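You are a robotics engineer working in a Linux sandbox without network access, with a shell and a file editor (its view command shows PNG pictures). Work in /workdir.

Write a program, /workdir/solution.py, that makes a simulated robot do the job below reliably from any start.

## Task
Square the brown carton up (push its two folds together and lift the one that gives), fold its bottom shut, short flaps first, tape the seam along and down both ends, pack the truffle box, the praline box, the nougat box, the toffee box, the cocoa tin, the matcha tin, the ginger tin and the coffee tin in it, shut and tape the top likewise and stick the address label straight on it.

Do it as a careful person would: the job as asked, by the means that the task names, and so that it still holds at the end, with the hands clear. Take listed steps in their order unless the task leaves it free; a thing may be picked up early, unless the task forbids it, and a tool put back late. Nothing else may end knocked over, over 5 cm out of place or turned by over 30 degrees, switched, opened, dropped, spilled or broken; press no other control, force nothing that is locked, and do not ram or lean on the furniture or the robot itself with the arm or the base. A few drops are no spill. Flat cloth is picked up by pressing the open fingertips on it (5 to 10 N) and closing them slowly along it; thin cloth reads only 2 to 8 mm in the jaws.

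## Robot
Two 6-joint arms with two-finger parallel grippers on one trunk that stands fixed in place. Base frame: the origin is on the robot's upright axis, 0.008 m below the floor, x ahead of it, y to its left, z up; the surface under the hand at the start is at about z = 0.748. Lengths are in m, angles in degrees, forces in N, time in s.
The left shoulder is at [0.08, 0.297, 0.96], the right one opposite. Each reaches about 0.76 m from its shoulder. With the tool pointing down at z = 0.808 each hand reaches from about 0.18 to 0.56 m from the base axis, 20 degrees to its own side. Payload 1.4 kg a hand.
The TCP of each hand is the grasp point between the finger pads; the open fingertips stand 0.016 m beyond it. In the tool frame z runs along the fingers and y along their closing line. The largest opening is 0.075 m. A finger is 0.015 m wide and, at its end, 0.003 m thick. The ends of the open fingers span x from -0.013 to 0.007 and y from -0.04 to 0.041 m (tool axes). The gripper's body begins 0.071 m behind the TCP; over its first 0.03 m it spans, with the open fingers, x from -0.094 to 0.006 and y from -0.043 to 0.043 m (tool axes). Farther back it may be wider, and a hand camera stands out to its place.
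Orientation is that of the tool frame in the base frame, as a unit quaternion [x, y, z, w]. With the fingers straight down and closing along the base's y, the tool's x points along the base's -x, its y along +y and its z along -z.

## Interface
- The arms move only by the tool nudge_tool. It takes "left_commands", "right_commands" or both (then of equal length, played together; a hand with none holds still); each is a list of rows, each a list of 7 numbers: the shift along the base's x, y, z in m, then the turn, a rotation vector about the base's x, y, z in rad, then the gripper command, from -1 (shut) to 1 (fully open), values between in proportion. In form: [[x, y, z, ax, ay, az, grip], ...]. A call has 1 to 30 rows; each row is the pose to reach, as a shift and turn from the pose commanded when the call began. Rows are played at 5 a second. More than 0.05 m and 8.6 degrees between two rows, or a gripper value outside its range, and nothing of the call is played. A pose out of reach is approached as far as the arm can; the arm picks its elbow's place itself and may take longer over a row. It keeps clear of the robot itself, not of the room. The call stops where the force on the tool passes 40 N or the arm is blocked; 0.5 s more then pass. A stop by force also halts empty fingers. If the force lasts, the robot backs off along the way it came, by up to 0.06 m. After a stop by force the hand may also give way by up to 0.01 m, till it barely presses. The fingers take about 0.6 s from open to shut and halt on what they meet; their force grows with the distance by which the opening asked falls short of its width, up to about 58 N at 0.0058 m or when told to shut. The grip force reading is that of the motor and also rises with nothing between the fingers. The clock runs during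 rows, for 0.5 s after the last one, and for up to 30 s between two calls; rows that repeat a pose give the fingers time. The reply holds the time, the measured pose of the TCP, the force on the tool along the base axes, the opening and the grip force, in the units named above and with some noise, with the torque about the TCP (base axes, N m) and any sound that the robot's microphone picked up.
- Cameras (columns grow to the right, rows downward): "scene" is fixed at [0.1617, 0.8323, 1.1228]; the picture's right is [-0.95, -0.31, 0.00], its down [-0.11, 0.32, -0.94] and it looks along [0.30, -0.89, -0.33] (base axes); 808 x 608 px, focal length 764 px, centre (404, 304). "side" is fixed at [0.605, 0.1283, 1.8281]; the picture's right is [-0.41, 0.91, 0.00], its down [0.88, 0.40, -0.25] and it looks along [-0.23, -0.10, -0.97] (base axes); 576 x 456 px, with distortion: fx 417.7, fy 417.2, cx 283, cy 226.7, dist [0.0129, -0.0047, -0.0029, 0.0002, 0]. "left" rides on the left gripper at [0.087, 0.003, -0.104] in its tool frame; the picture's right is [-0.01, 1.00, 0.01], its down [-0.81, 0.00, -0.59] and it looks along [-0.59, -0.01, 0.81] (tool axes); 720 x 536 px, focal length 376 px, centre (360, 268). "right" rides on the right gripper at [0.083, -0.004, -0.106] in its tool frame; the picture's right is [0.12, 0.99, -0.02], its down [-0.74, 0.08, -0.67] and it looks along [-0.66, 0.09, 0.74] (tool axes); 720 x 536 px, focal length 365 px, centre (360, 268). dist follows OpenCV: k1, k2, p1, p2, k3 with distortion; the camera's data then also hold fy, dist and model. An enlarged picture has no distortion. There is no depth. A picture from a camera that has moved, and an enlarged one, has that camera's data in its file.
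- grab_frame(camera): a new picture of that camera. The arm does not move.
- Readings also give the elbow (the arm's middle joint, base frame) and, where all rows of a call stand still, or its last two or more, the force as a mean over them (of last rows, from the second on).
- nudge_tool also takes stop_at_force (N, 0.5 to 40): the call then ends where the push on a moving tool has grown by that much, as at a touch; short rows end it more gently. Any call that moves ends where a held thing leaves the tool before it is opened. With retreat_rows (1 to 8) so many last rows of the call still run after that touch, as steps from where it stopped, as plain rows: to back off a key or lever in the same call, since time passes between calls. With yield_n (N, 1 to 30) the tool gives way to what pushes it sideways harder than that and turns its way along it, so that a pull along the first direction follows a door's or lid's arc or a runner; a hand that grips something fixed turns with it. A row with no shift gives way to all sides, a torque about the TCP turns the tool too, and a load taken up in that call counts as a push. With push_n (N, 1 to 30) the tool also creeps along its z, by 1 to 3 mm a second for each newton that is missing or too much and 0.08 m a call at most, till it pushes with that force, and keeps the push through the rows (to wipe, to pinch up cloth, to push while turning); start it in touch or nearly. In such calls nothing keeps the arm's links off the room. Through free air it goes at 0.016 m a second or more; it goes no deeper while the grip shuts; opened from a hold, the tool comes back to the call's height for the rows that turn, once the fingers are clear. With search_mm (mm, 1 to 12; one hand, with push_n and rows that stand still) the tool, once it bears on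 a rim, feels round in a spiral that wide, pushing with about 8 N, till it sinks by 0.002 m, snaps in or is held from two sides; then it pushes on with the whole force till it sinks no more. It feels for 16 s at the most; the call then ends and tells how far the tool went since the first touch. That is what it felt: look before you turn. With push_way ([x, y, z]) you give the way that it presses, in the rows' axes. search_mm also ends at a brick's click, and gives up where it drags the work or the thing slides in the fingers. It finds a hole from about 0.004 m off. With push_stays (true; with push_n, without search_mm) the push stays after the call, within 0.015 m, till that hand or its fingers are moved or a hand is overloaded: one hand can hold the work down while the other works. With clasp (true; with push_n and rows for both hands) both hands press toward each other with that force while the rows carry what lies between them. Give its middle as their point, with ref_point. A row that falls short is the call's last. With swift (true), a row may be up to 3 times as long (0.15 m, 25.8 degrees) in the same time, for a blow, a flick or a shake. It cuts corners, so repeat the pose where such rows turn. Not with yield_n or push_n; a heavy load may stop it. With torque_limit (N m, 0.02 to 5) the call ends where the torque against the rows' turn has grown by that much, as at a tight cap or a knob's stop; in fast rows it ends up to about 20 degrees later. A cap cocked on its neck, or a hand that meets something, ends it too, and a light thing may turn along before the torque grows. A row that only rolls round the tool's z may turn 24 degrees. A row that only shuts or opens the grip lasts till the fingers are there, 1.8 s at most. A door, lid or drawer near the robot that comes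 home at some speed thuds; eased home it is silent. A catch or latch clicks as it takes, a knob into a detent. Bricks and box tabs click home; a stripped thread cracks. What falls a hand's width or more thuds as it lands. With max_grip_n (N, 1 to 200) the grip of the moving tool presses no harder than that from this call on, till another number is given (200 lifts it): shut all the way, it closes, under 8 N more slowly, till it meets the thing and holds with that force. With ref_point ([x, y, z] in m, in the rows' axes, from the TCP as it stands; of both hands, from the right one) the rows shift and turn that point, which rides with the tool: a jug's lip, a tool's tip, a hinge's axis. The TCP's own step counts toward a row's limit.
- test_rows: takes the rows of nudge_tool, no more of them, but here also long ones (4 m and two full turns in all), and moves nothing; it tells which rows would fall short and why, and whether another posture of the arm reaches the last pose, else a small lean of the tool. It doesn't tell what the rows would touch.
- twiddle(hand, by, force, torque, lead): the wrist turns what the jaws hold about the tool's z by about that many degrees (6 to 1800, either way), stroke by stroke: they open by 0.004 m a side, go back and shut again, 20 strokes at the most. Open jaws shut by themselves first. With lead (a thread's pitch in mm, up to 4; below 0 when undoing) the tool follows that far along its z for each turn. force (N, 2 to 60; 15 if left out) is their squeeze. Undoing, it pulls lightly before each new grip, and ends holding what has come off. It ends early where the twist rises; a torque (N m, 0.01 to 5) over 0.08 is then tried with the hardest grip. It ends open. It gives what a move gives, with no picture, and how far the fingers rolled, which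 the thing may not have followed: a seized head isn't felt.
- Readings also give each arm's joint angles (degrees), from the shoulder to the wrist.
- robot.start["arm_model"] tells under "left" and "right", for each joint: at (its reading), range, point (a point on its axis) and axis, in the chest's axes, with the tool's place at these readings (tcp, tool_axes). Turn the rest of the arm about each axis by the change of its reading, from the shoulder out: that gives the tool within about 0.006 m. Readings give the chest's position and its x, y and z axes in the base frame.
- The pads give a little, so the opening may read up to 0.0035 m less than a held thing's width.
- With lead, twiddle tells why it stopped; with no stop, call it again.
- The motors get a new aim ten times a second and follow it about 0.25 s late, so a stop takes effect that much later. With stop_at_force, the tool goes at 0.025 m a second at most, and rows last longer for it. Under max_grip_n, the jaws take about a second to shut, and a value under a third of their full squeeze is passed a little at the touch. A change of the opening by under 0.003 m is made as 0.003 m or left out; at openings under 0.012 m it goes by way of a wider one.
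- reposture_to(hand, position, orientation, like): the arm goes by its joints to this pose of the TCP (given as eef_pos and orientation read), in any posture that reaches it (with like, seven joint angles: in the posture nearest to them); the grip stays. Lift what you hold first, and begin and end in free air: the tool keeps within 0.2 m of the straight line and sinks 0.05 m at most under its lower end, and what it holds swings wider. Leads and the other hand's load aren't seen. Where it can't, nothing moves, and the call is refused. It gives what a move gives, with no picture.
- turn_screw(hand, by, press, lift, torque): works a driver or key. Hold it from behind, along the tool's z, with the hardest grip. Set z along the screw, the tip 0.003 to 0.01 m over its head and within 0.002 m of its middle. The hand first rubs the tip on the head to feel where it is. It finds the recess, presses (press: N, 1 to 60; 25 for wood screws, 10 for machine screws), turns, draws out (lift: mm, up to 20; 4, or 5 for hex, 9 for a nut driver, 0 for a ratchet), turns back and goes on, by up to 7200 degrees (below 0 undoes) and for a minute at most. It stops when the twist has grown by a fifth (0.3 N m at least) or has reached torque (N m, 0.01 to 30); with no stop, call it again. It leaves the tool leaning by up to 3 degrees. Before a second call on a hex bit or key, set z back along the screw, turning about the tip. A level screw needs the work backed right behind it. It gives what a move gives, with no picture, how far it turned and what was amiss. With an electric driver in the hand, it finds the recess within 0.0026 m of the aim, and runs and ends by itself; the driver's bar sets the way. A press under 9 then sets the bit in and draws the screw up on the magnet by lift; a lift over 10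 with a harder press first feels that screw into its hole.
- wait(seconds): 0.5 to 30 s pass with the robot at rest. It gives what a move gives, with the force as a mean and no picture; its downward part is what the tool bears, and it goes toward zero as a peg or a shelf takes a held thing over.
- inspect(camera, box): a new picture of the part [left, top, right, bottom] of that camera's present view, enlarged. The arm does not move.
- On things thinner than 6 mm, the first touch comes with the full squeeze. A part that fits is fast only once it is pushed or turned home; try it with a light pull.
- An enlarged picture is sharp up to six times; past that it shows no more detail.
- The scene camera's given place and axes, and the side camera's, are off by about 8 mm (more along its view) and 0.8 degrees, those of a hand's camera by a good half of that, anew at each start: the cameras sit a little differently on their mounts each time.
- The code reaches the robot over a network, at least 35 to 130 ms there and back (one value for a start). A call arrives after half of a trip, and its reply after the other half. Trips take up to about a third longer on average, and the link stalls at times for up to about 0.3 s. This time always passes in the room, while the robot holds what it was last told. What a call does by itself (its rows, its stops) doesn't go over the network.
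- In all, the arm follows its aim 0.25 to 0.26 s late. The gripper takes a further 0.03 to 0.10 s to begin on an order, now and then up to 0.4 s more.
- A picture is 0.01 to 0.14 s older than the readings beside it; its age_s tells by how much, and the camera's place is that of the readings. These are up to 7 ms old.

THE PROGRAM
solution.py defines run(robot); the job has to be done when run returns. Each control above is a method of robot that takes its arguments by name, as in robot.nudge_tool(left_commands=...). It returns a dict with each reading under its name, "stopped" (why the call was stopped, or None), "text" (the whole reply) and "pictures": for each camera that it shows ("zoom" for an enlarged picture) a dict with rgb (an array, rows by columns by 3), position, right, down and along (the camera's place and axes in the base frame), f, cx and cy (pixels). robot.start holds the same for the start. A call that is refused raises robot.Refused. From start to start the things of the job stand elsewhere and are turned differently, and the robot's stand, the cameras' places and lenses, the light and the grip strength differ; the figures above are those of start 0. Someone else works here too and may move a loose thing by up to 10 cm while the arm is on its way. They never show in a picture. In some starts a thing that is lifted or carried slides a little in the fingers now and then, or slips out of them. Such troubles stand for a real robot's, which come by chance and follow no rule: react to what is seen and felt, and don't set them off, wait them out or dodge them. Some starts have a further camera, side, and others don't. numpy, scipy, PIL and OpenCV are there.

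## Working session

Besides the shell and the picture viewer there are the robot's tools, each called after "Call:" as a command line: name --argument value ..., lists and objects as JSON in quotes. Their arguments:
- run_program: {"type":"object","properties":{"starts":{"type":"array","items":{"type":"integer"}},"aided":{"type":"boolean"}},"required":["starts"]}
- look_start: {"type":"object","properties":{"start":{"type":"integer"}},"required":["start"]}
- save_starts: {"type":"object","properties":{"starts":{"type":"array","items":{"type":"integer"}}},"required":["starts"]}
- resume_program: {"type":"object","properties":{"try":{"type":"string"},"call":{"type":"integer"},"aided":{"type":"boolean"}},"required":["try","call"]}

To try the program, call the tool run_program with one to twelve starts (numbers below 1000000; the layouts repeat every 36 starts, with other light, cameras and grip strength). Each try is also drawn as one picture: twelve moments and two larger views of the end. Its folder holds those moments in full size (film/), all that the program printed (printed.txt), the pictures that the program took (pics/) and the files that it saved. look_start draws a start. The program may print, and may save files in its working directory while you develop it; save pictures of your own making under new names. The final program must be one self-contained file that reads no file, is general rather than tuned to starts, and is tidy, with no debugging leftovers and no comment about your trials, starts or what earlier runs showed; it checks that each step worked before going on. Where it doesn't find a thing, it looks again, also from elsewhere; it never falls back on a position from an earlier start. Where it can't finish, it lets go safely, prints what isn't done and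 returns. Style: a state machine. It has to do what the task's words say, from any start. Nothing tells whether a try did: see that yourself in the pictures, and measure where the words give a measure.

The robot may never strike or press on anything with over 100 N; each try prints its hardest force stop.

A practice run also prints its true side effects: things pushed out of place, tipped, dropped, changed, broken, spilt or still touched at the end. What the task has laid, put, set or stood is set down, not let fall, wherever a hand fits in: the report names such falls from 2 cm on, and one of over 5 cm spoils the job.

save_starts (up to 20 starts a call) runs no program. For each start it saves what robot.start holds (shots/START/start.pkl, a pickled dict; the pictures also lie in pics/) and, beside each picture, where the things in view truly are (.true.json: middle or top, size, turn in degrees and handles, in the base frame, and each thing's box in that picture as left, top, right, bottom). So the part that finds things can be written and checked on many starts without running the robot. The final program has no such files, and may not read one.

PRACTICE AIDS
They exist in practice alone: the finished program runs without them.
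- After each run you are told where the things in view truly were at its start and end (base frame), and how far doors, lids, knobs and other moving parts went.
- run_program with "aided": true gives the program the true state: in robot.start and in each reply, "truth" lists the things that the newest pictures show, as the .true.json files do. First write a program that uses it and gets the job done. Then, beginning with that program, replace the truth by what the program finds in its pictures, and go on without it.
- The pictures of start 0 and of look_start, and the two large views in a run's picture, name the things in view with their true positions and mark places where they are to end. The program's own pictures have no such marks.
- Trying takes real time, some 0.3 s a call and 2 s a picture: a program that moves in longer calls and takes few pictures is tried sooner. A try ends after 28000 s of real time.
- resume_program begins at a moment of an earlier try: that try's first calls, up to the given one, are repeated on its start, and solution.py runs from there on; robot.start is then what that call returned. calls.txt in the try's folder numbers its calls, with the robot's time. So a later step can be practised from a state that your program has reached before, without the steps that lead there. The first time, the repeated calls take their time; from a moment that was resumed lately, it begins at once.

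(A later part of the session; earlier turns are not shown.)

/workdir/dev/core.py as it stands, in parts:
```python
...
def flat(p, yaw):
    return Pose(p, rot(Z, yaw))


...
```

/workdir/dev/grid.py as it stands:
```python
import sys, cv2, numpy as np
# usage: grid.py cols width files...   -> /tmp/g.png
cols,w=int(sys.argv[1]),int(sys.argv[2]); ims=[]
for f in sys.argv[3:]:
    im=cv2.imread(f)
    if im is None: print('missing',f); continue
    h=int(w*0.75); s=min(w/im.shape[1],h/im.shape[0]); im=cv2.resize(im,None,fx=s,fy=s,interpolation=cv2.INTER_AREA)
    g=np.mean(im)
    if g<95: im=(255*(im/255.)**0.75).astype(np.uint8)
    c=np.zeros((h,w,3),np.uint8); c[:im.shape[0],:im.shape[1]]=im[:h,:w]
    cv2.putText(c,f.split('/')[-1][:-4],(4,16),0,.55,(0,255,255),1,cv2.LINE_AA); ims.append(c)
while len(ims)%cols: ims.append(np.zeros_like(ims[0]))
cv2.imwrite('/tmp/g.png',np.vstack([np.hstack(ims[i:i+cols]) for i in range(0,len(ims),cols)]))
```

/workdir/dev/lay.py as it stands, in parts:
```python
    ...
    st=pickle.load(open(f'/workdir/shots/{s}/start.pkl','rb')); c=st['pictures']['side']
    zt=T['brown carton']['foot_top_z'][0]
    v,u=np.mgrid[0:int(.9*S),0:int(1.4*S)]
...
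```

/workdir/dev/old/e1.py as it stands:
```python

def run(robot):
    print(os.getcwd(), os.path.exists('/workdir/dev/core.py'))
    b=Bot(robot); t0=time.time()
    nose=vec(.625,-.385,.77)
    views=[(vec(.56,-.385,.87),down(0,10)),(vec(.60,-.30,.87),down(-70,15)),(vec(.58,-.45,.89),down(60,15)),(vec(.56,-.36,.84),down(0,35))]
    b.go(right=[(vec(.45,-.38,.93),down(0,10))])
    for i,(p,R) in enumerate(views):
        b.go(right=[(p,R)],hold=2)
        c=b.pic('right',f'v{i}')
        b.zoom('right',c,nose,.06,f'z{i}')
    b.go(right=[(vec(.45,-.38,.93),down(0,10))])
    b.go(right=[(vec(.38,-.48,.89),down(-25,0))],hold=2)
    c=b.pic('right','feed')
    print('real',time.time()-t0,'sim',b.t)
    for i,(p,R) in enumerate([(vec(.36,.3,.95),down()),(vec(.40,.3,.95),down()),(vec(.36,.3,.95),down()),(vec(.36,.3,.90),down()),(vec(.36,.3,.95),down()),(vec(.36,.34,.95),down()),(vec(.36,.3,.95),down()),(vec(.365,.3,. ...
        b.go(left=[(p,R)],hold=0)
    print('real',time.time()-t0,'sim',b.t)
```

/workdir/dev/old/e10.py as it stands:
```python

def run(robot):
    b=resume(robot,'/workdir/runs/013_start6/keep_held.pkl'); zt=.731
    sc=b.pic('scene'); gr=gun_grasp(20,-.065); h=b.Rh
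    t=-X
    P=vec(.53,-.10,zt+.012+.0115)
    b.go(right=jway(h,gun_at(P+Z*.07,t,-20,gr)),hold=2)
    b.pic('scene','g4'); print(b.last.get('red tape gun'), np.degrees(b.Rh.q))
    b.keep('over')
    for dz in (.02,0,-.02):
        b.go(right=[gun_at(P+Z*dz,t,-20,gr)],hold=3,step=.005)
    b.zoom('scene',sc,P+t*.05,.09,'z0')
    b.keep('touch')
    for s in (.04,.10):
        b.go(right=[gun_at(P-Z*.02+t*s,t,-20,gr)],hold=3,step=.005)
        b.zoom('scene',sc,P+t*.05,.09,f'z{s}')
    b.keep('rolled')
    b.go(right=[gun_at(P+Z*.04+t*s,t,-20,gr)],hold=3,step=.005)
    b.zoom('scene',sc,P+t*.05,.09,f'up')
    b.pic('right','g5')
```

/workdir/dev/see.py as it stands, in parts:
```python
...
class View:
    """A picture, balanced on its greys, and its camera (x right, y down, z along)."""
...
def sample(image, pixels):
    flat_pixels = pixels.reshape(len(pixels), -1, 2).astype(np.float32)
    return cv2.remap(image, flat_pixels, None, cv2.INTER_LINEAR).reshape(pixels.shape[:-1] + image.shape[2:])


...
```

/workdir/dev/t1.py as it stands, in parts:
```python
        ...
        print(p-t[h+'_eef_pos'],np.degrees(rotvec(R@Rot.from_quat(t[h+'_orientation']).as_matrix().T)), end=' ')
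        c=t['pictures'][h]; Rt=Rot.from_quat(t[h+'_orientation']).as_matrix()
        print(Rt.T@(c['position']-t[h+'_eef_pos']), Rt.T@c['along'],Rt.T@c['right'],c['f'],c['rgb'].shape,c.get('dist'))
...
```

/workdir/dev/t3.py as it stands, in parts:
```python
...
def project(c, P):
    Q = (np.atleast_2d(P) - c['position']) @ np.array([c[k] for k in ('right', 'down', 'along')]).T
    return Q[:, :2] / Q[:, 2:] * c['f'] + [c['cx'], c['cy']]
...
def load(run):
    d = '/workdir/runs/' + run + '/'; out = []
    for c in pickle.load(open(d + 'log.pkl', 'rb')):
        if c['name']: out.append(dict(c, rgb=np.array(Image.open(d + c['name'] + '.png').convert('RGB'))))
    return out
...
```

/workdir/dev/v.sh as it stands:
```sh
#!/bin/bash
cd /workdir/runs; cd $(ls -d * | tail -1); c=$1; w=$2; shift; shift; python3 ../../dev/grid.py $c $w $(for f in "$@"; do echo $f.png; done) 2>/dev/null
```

Call:
resume_program --try "051_start0" --call 319 --aided true

```text
start 0: the program ran to its end; ended at 494 s after 49 calls; force stops 0; side effects: order carton back bottom is still touched; order gun is still touched; picture: runs/054_start0/film.png
truly, at the start (base frame, m): brown carton middle [0.387, 0.045, 0.749], turned -89.0 degrees; truffle box middle [0.423, 0.257, 0.766], turned -152.0 degrees; brown carton inside top [0.343, 0.044, 0.831], turned -89.0 degrees; praline box middle [0.328, 0.382, 0.766], turned 79.0 degrees; nougat box middle [0.602, 0.26, 0.766], turned 83.0 degrees; toffee box middle [0.51, 0.197, 0.766], turned -107.0 degrees; cocoa tin middle [0.322, 0.272, 0.766], turned 84.0 degrees; matcha tin middle [0.476, 0.336, 0.766], turned -6.0 degrees; ginger tin middle [0.392, 0.38, 0.766], turned 173.0 degrees; coffee tin middle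 [0.311, 0.206, 0.766], turned 79.0 degrees; address label middle [0.366, -0.559, 0.823], turned -68.0 degrees; brown carton back bottom flap middle [0.3, -0.117, 0.759], turned to 0.0 degrees (shut 90.0, open 0.0); brown carton front bottom flap middle [0.296, 0.043, 0.749], turned to 0.0 degrees (shut 90.0, open 0.0); brown carton left bottom flap middle [0.299, 0.078, 0.756], turned to 0.0 degrees (shut 90.0, open 0.0); brown carton back wall middle [0.391, -0.115, 0.759], turned to 178.0 degrees (shut 90.0, open 0.0); brown carton left wall middle [0.387, 0.08, 0.756], turned to 2.0 degrees (shut 90.0, open 0.0)
truly, at the end (base frame, m): brown carton middle [0.37, -0.175, 0.879], turned -39.0 degrees; truffle box middle [0.423, 0.257, 0.766], turned -152.0 degrees; brown carton inside top [0.421, -0.112, 0.924], turned -39.0 degrees; praline box middle [0.328, 0.382, 0.766], turned 79.0 degrees; nougat box middle [0.602, 0.26, 0.766], turned 83.0 degrees; toffee box middle [0.51, 0.197, 0.766], turned -107.0 degrees; cocoa tin middle [0.322, 0.272, 0.766], turned 84.0 degrees; matcha tin middle [0.476, 0.336, 0.766], turned -6.0 degrees; ginger tin middle [0.392, 0.38, 0.766], turned 173.0 degrees; coffee tin middle [0.311, 0.206, 0.766], turned 79.0 degrees; address label middle [0.366, -0.559, 0.823], turned -68.0 degrees; brown carton back bottom flap middle [0.45, -0.083, 0.929], turned to 90.5 degrees (shut 90.0, open 0.0); red tape gun middle [0.267, 0.027, 1.003], turned -41.0 degrees; brown carton back wall middle [0.476, -0.051, 0.879], turned to 91.8 degrees (shut 90.0, open 0.0); brown carton left bottom flap middle [0.363, -0.066, 0.924], turned to 93.0 degrees (shut 90.0, open 0.0); brown carton front bottom flap middle [0.395, -0.144, 0.93], turned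 to 90.3 degrees (shut 90.0, open 0.0)
truly, parts that move: brown carton back bottom flap turns from 90 (shut) to 0 (open) degrees: 0 at the start, 0 to 90.5 on the way, 90.5 at the end; brown carton front bottom flap turns from 90 (shut) to 0 (open) degrees: 0 at the start, 0 to 90.4 on the way, 90.3 at the end; brown carton left bottom flap turns from 90 (shut) to 0 (open) degrees: 0 at the start, 0 to 93 on the way, 93 at the end; brown carton back wall turns from 90 (shut) to 0 (open) degrees: 178 at the start, 91.8 to 178 on the way, 91.8 at the end; brown carton left wall turns from 90 (shut) to 0 (open) degrees: 2 at the start, 2 to 88.2 on the way, 88.2 at the end
 -2.] [ 1.  -1.3 -6.6]
325 [133.   1.  -5.] [-3. -1. -2.] [-2.7 -3.3 -5.8]
326 [130.   1.  10.] [-1. -1. -3.] [-3.3 -1.7 -5.4]
327 [121.   3.  14.] [-1. -3.  1.] [ 0.   0.3 -4.1]
328 [103.   2.  15.] [ 1. -2. -1.] [ 3.7  0.8 -3.4]
  !! 330 None ['heard: rip']
330 [105.  -1.  10.] [-1.  1.  2.] [2.4 0.8 2.6]
   C [ 0.357 -0.167  0.879] -42.0 gun [-0.0004  0.0024  0.0037]
  !! 332 None ['heard: rip']
332 [66. -1. 10.] [-6.  1.  2.] [3.2 0.2 3.3]
KEEP top call 332
steady 1.2820789236470105 0.027102186488637343 43.67034944329022 [[-0.85 -0.14 -0.5 ]
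 [ 0.52 -0.38 -0.77]]
#338 l tip [ 0.4444 -0.0515  0.9263] e [-2  5 -6] F [-0.1 -0.4 14.7] w0.0
KEEP steady call 339
  !! 340 None ['heard: rip']
340 [ 5. -3. 10.] [-5.  3.  2.] [2.  2.3 2.6]
  !! 341 None ['heard: rip, rip']
341 [-45.  -5.  10.] [-5.  5.  2.] [1.2 1.9 2.9]
  !! 342 None ['heard: rip']
342 [-97.  -4.  10.] [-3.  4.  2.] [ 3.1 -1.2  0.9]
KEEP edge call 342
343 [-98.  -2.  14.] [-2.  2. -2.] [-3.   4.2 -1.1]
344 [-116.   -2.   13.] [-4.  2.  1.] [ 0.5 -0.9 -4.6]
345 [-128.   -3.    4.] [-3.  3.  1.] [ 1.7 -1.3 -4.1]
346 [-131.   -0.   -8.] [-1.  0. -3.] [-0.5  0.5 -2.9]
  !! 349 None ['heard: rip']
349 [-126.   -4.  -10.] [-4.  4. -1.] [-5.5  1.2 -4.1]
   C [ 0.357 -0.167  0.879] -42.0 gun [-0.0043  0.0038 -0.0003]
  !! 351 None ['heard: rip']
351 [-120.   -5.  -20.] [-10.   5.  -8.] [-6.5  1.1 -1.3]
352 [-120.   -5.  -36.] [-10.   5.  -7.] [-5.  -0.  -3.5]
  !! 353 None ['heard: rip']
353 [-120.   -6.  -52.] [-10.   6.  -6.] [-4.4  0.2 -3.5]
354 [-120.   -6.  -66.] [-10.   6.  -7.] [-4.4  0.5 -2.7]
355 [-120.   -6.  -66.] [-10.   6.  -7.] [-4.5 -0.  -2.5]
   C [ 0.364 -0.172  0.879] -40.0 gun [-0.0035  0.0045  0.0004]
KEEP down call 356
357 [-120.   -5.  -67.] [-10.   5.  -6.] [-5.9  2.4 -5.8]
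   C [ 0.364 -0.172  0.879] -40.0 gun [-0.004   0.0043  0.0003]
359 [-119.   -4.  -67.] [-11.   4.  -6.] [-6.   0.5 -3.1]
   C [ 0.364 -0.172  0.879] -40.0 gun [-0.0042  0.004   0.    ]
361 [-120.   -2.  -68.] [-10.   2.  -5.] [-5.3  1.6 -4.1]
   C [ 0.364 -0.172  0.879] -40.0 gun [-0.004   0.0034  0.0002]
  !! 363 None ['heard: snap']
363 [-115.   -3.  -66.] [-15.   3.  -7.] [-5.8  0.3 -3.9]
   C [ 0.37  -0.175  0.879] -39.0 gun [-0.0049  0.0044  0.0007]
365 [-117.    3.  -61.] [-13.  -3. -12.] [-6.3 -1.1 -1.9]
   C [ 0.37  -0.175  0.879] -39.0 gun [-0.0043  0.0041  0.0006]
367 [-163.    3.  -73.] [ 3. -3. -0.] [ 1.1  0.  -3.9]
   C [ 0.37  -0.175  0.879] -39.0 gun [-0.0022 -0.     -0.0006]
KEEP cut call 368
```

```bash
cd /workdir/dev; head -8 ../runs/054_start0/printed.txt; ./v.sh 3 560 p2 p3 p4 c42 c38 p5
```

```text
  !! 322 None ['heard: rip']
322 [124.  -1. -39.] [6. 1. 1.] [-1.1 -3.3 -8.4]
323 [124.  -1. -24.] [6. 1. 1.] [ 3.8 -2.  -5.4]
  !! 324 None ['heard: rip']
324 [123.  -2.  -5.] [ 7.  2. -2.] [ 1.  -1.3 -6.6]
325 [133.   1.  -5.] [-3. -1. -2.] [-2.7 -3.3 -5.8]
326 [130.   1.  10.] [-1. -1. -3.] [-3.3 -1.7 -5.4]
327 [121.   3.  14.] [-1. -3.  1.] [ 0.   0.3 -4.1]
```

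View /tmp/g.png

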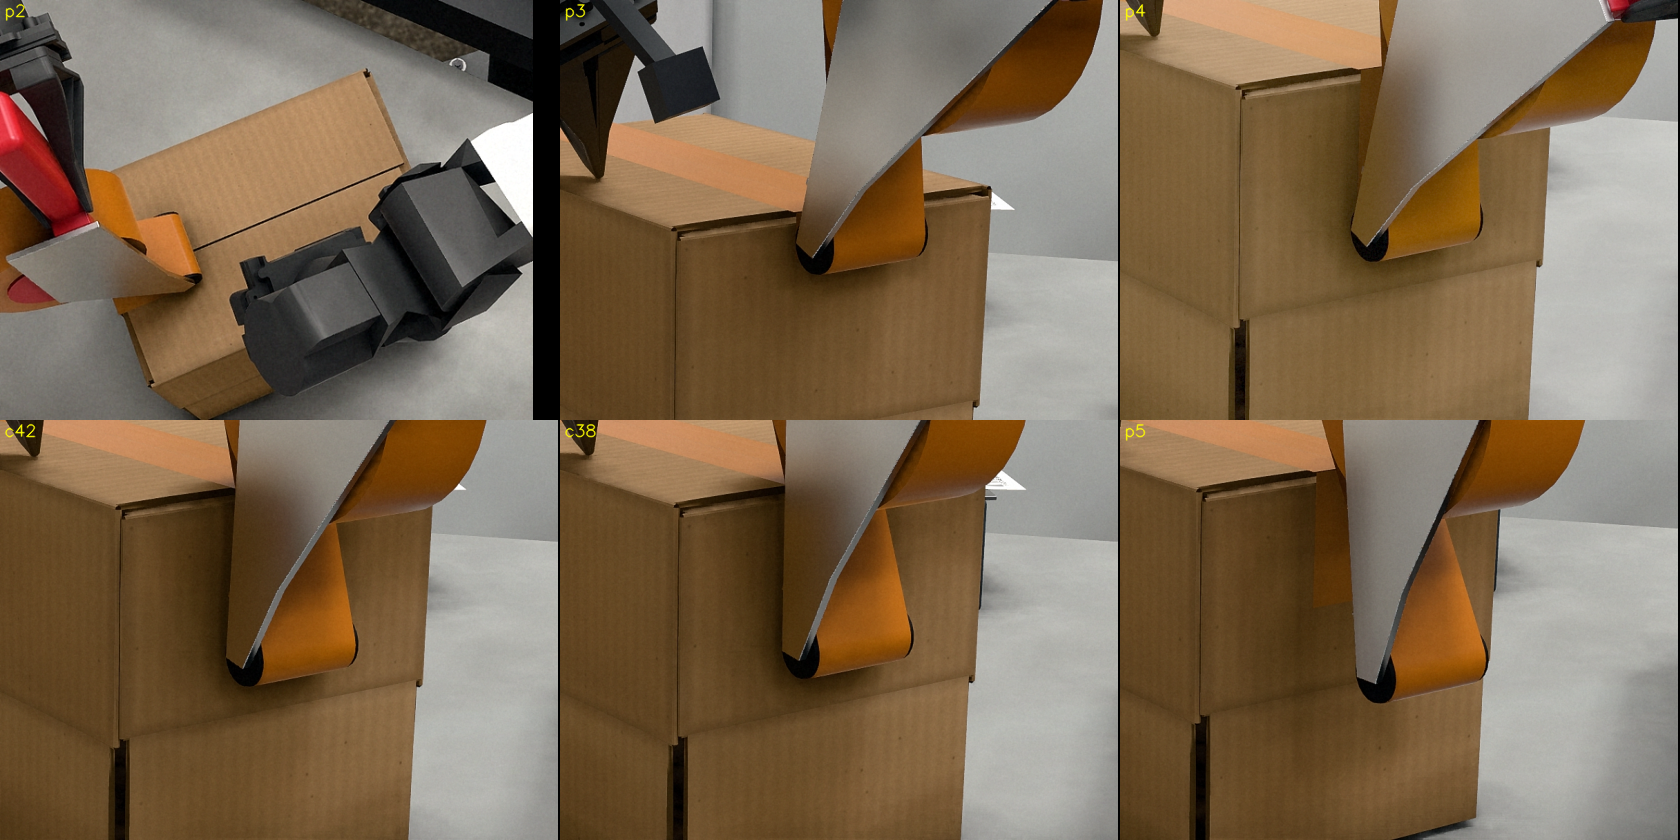

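```bash
cd /workdir/dev
cat e1.py e4.py e10.py
```

```text
def run(robot):
    b=Dev(robot,n=55); L,R=b.arms; zt=.748; w=.1185
    from json import load
    for t in load(open('/workdir/shots/0/pics/000_side.true.json'))['things']: b.truth.setdefault(t['name'],t)
    b.truth['red tape gun']=dict(centre=[.36,-.37,.777],yaw=-8,tilt=0)
    b.go({L:L.pose+vec(0,.06,.10),R:R.pose+vec(0,-.06,.02)},hold=2)
    b.pic('scene'); b.brief('C','lw','rw')
    # over-bend: left tip is the stop on the left wall, right tip pushes the right wall
    x=.389; A=b.c('brown carton')[1]+.115
    def wall(A,a,s,side):
        d=vec(0,-cos(a),sin(a)); n=vec(0,sin(a),cos(a))*side
        return vec(x,A-(.23 if side<0 else 0),zt+.0035)+d*s+n*.0035
    RL=rot(X,-60)@DOWN; RR=rot(X,30)@DOWN
    def tube(a):
        c=(wall(A,a,.08,1)+wall(A,a,.08,-1))/2
        return Block(Pose(c),(.13,.125+abs(.08*cos(a)),.085))
    b.travel({L:tip_at(wall(A,76,.06,1)+Y*.03,RL),R:tip_at(wall(A,76,.12,-1)-Y*.04,RR)},b.things(zt)+[tube(76)])
    b.pic('scene','a'); b.say()
    stop=wall(A,90,.06,1)
    def at(a):
        A2=stop[1]+.0566/sin(a)*cos(a)-.0035/sin(a)
        return {L:tip_at(stop,RL),R:tip_at(wall(A2,a,.125,-1),RR)}
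    b.go(at(76),speed=.04)
    for top in (125,140):
        ws=[at(a) for a in range(80,top+1,5)]
        b.go({h:[w[h] for w in ws] for h in b.arms},speed=.05,hold=3); b.pic('scene',f'o{top}'); b.brief('C',tag=top); b.say()
        ws=[at(a) for a in range(top,55,-5)]
        b.go({h:[w[h] for w in ws] for h in b.arms},speed=.05,hold=3); b.pic('scene',f'r{top}'); b.brief('C',tag='rel')
    b.keep('bent')

def run(robot):
    b=Dev(robot,'020_start0/bent'); L,R=b.arms; zt=.748
    b.go({L:L.pose+vec(0,.04,.03),R:R.pose+vec(0,-.10,.02)},hold=4)
    b.pic('scene'); b.brief('C','lw','rw','Bw')
    c=(b.c('left wall')+b.c('right wall'))/2; Bw=b.c('back wall')
    def st(P,al,th,lead,g=48):
        Q=rot(Z,al)@rot(Y,th); a,u,e=Q@X,Q@Z,-Q@Y
        return pinch(P-.181*a+.157*u+.036*e,rot(Z,al)@rot(Y,th+lead)@X,e,g)
    P0=vec(Bw[0]+.1305,Bw[1]+.036,zt); P1=vec(.356,-.078,zt)
    first=st(P0,0,0,20); low=first+vec(-.003,0,-.015)
    b.travel({L:low.back(.06),R:Pose((.3,-.36,.92),DOWN)},b.things(zt)+[Block(Pose(c),(.13,.14,.085))],opening=.06)
    b.go({L:low},speed=.06); b.pic('scene','a')
    b.go({L:[Aim(first,opening=.02)]},speed=.04); b.jaws(L,0); b.say(L)
    b.pic('scene','b'); b.brief('C','Bw')
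    b.keep('pinched')
    for i,(s,al,th,lead) in enumerate(((.3,15,15,20),(.7,35,28,20),(1,50,38,20),(1,50,55,20),(1,50,75,12),(1,50,90,0))):
        b.go({L:st(P0+(P1-P0)*s,al,th,lead)},speed=.07,spin=20,hold=2); b.say(L)
        b.pic('scene',f'c{i}'); b.brief('C','Bw')
    b.keep('stood')
    b.jaws(L,.03); b.go({L:L.pose.back(.05)},speed=.05,hold=2)
    b.pic('scene','d'); b.brief('C','Bw','lw','rw'); b.pic('side','e'); b.brief('C','Bw','lw','rw')
    b.keep('free')

from itertools import product
def run(robot):
    b=Dev(robot,'023_start0/stood'); L,R=b.arms; zt=.748
    C=true_carton(b,zt); B=b.things(zt)
    u,v=C.pose.R[:,0],C.pose.R[:,1]; back=C.hinge('back')[0]+vec(.002,.002,.002)
    def P(cor): return pinch(back-C.pose.R@heading(cor)*SHORT+u*.055,-Z,u,38,.06)
    b.travel({R:P(70).back(.045)},B+C.blocks(),opening=.05)
    b.go({R:P(70)},speed=.06); b.jaws(R,0)
    def sweep(a0,a1): b.go({R:[P(a) for a in np.linspace(a0,a1,9)[1:]]},speed=.08,hold=2)
    sweep(70,150); sweep(150,90)
    b.jaws(R,.04); b.go({R:P(90)+Z*.06},hold=1)
    b.pic('side','a'); b.brief('C',tag='free')
    b.keep('held')
    C=true_carton(b,zt); print(C.pose.p,C.corner)
    if C.corner<80: C=Carton(Pose(back-v*.08,C.pose.R),.181)
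    blocks=B+C.blocks(['right'])
    o=best(product((1,-1),range(20,51,10),(-30,-20,-10,0,10),(.02,.03)),lambda *o: merit(b,R,[a.pose for a in crease_way(C,'right',*o)],blocks,.075))
    way=crease_way(C,'right',*o)
    b.travel({R:way[0].pose},B+C.blocks(),opening=.075)
    for i in range(1,len(way),3):
        b.creep({R:way[i:i+3],L:[L.aim]}); b.say(); b.pic('side',f'b{i}'); b.brief('C',tag=i)
    b.keep('down')
```

```bash
cd /workdir/dev; ./q <<'EOF'
from t3 import *
import json
ims=[]
for s in range(18):
    S=pickle.load(open(f'../shots/{s}/start.pkl','rb')); T={t['name']:t for c in ('side','scene','left','right') for t in json.load(open(f'../shots/{s}/pics/000_{c}.true.json'))['things']}
    zt=T['brown carton']['foot_top_z'][0]; v=View(S['pictures']['side']); res=.0034
    xs=np.arange(.9,.0,-res); ys=np.arange(.75,-.85,-res)
    P=np.stack(np.broadcast_arrays(xs[:,None],ys[None],zt),-1)
    im=np.clip(sample(v.rgb,v.project(P))*190/v.white,0,255).astype(np.uint8)[:,:,::-1].copy()
    px=lambda x,y:(int((.75-y)/res),int((.9-x)/res))
    for y in (.3,-.3): cv2.circle(im,px(.06,y),int(.48/res),(0,200,0),1); cv2.circle(im,px(.06,y),4,(0,200,0),-1)
    cv2.drawMarker(im,px(.4,0),(0,0,255),0,10); cv2.putText(im,str(s),(3,16),0,.6,(0,255,255),2)
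    ims.append(im)
ims+=[ims[0]*0]*2
cv2.imwrite('/tmp/g.png',np.vstack([np.hstack(ims[i:i+4]) for i in range(0,20,4)]))
EOF
```

```text
(no output)
```

View /tmp/g.png

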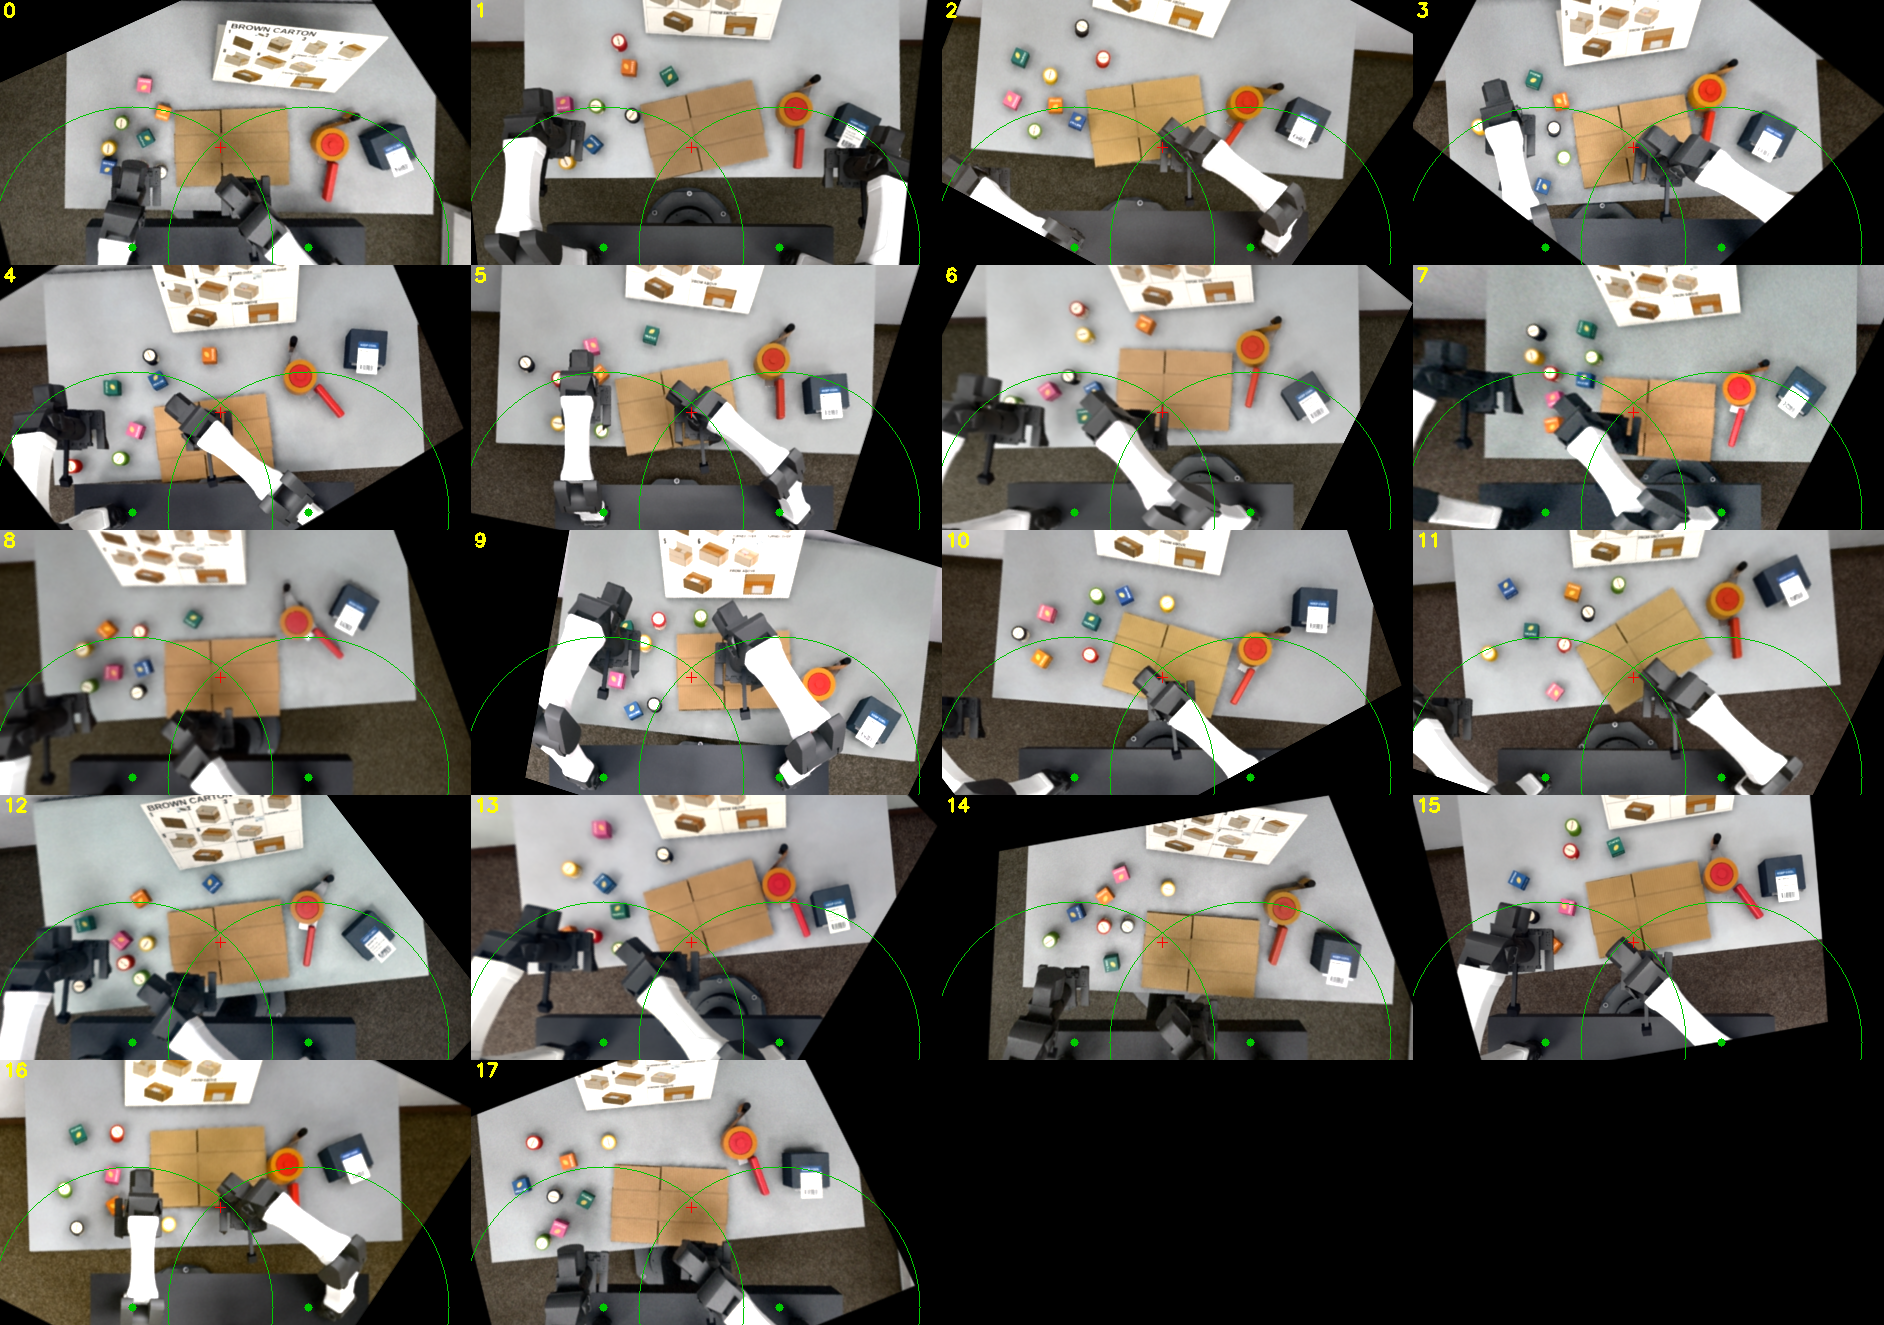

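```bash
cd /workdir; ls; ls dev; wc -l dev/*.py
```

```text
dev
pics
runs
shots
solution.py
start0
box.py
cal0.pkl
cal6.pkl
core.py
crop.py
e1.py
e10.py
e11.py
e12.py
e13.py
e14.py
e15.py
e16.py
e17.py
e18.py
e19.py
e2.py
e20.py
e21.py
e3.py
e4.py
e5.py
e6.py
e7.py
e8.py
e9.py
fold.py
grid.py
gun.py
hull.py
lay.py
mk.sh
old
q
rig.py
see.py
t1.py
t2.py
t3.py
t4.py
t5.py
t6.py
v.sh
xlib.py
   67 dev/box.py
  291 dev/core.py
   10 dev/crop.py
   30 dev/e1.py
   23 dev/e10.py
   20 dev/e11.py
   12 dev/e12.py
   11 dev/e13.py
   12 dev/e14.py
   10 dev/e15.py
   30 dev/e16.py
   19 dev/e17.py
   24 dev/e18.py
   14 dev/e19.py
   25 dev/e2.py
   16 dev/e20.py
   27 dev/e21.py
   21 dev/e3.py
   23 dev/e4.py
   19 dev/e5.py
   30 dev/e6.py
   18 dev/e7.py
   26 dev/e8.py
   21 dev/e9.py
  193 dev/fold.py
   13 dev/grid.py
   42 dev/gun.py
   12 dev/hull.py
   25 dev/lay.py
  228 dev/rig.py
  205 dev/see.py
   27 dev/t1.py
   35 dev/t2.py
   70 dev/t3.py
   19 dev/t4.py
   25 dev/t5.py
   27 dev/t6.py
  113 dev/xlib.py
 1833 total
```

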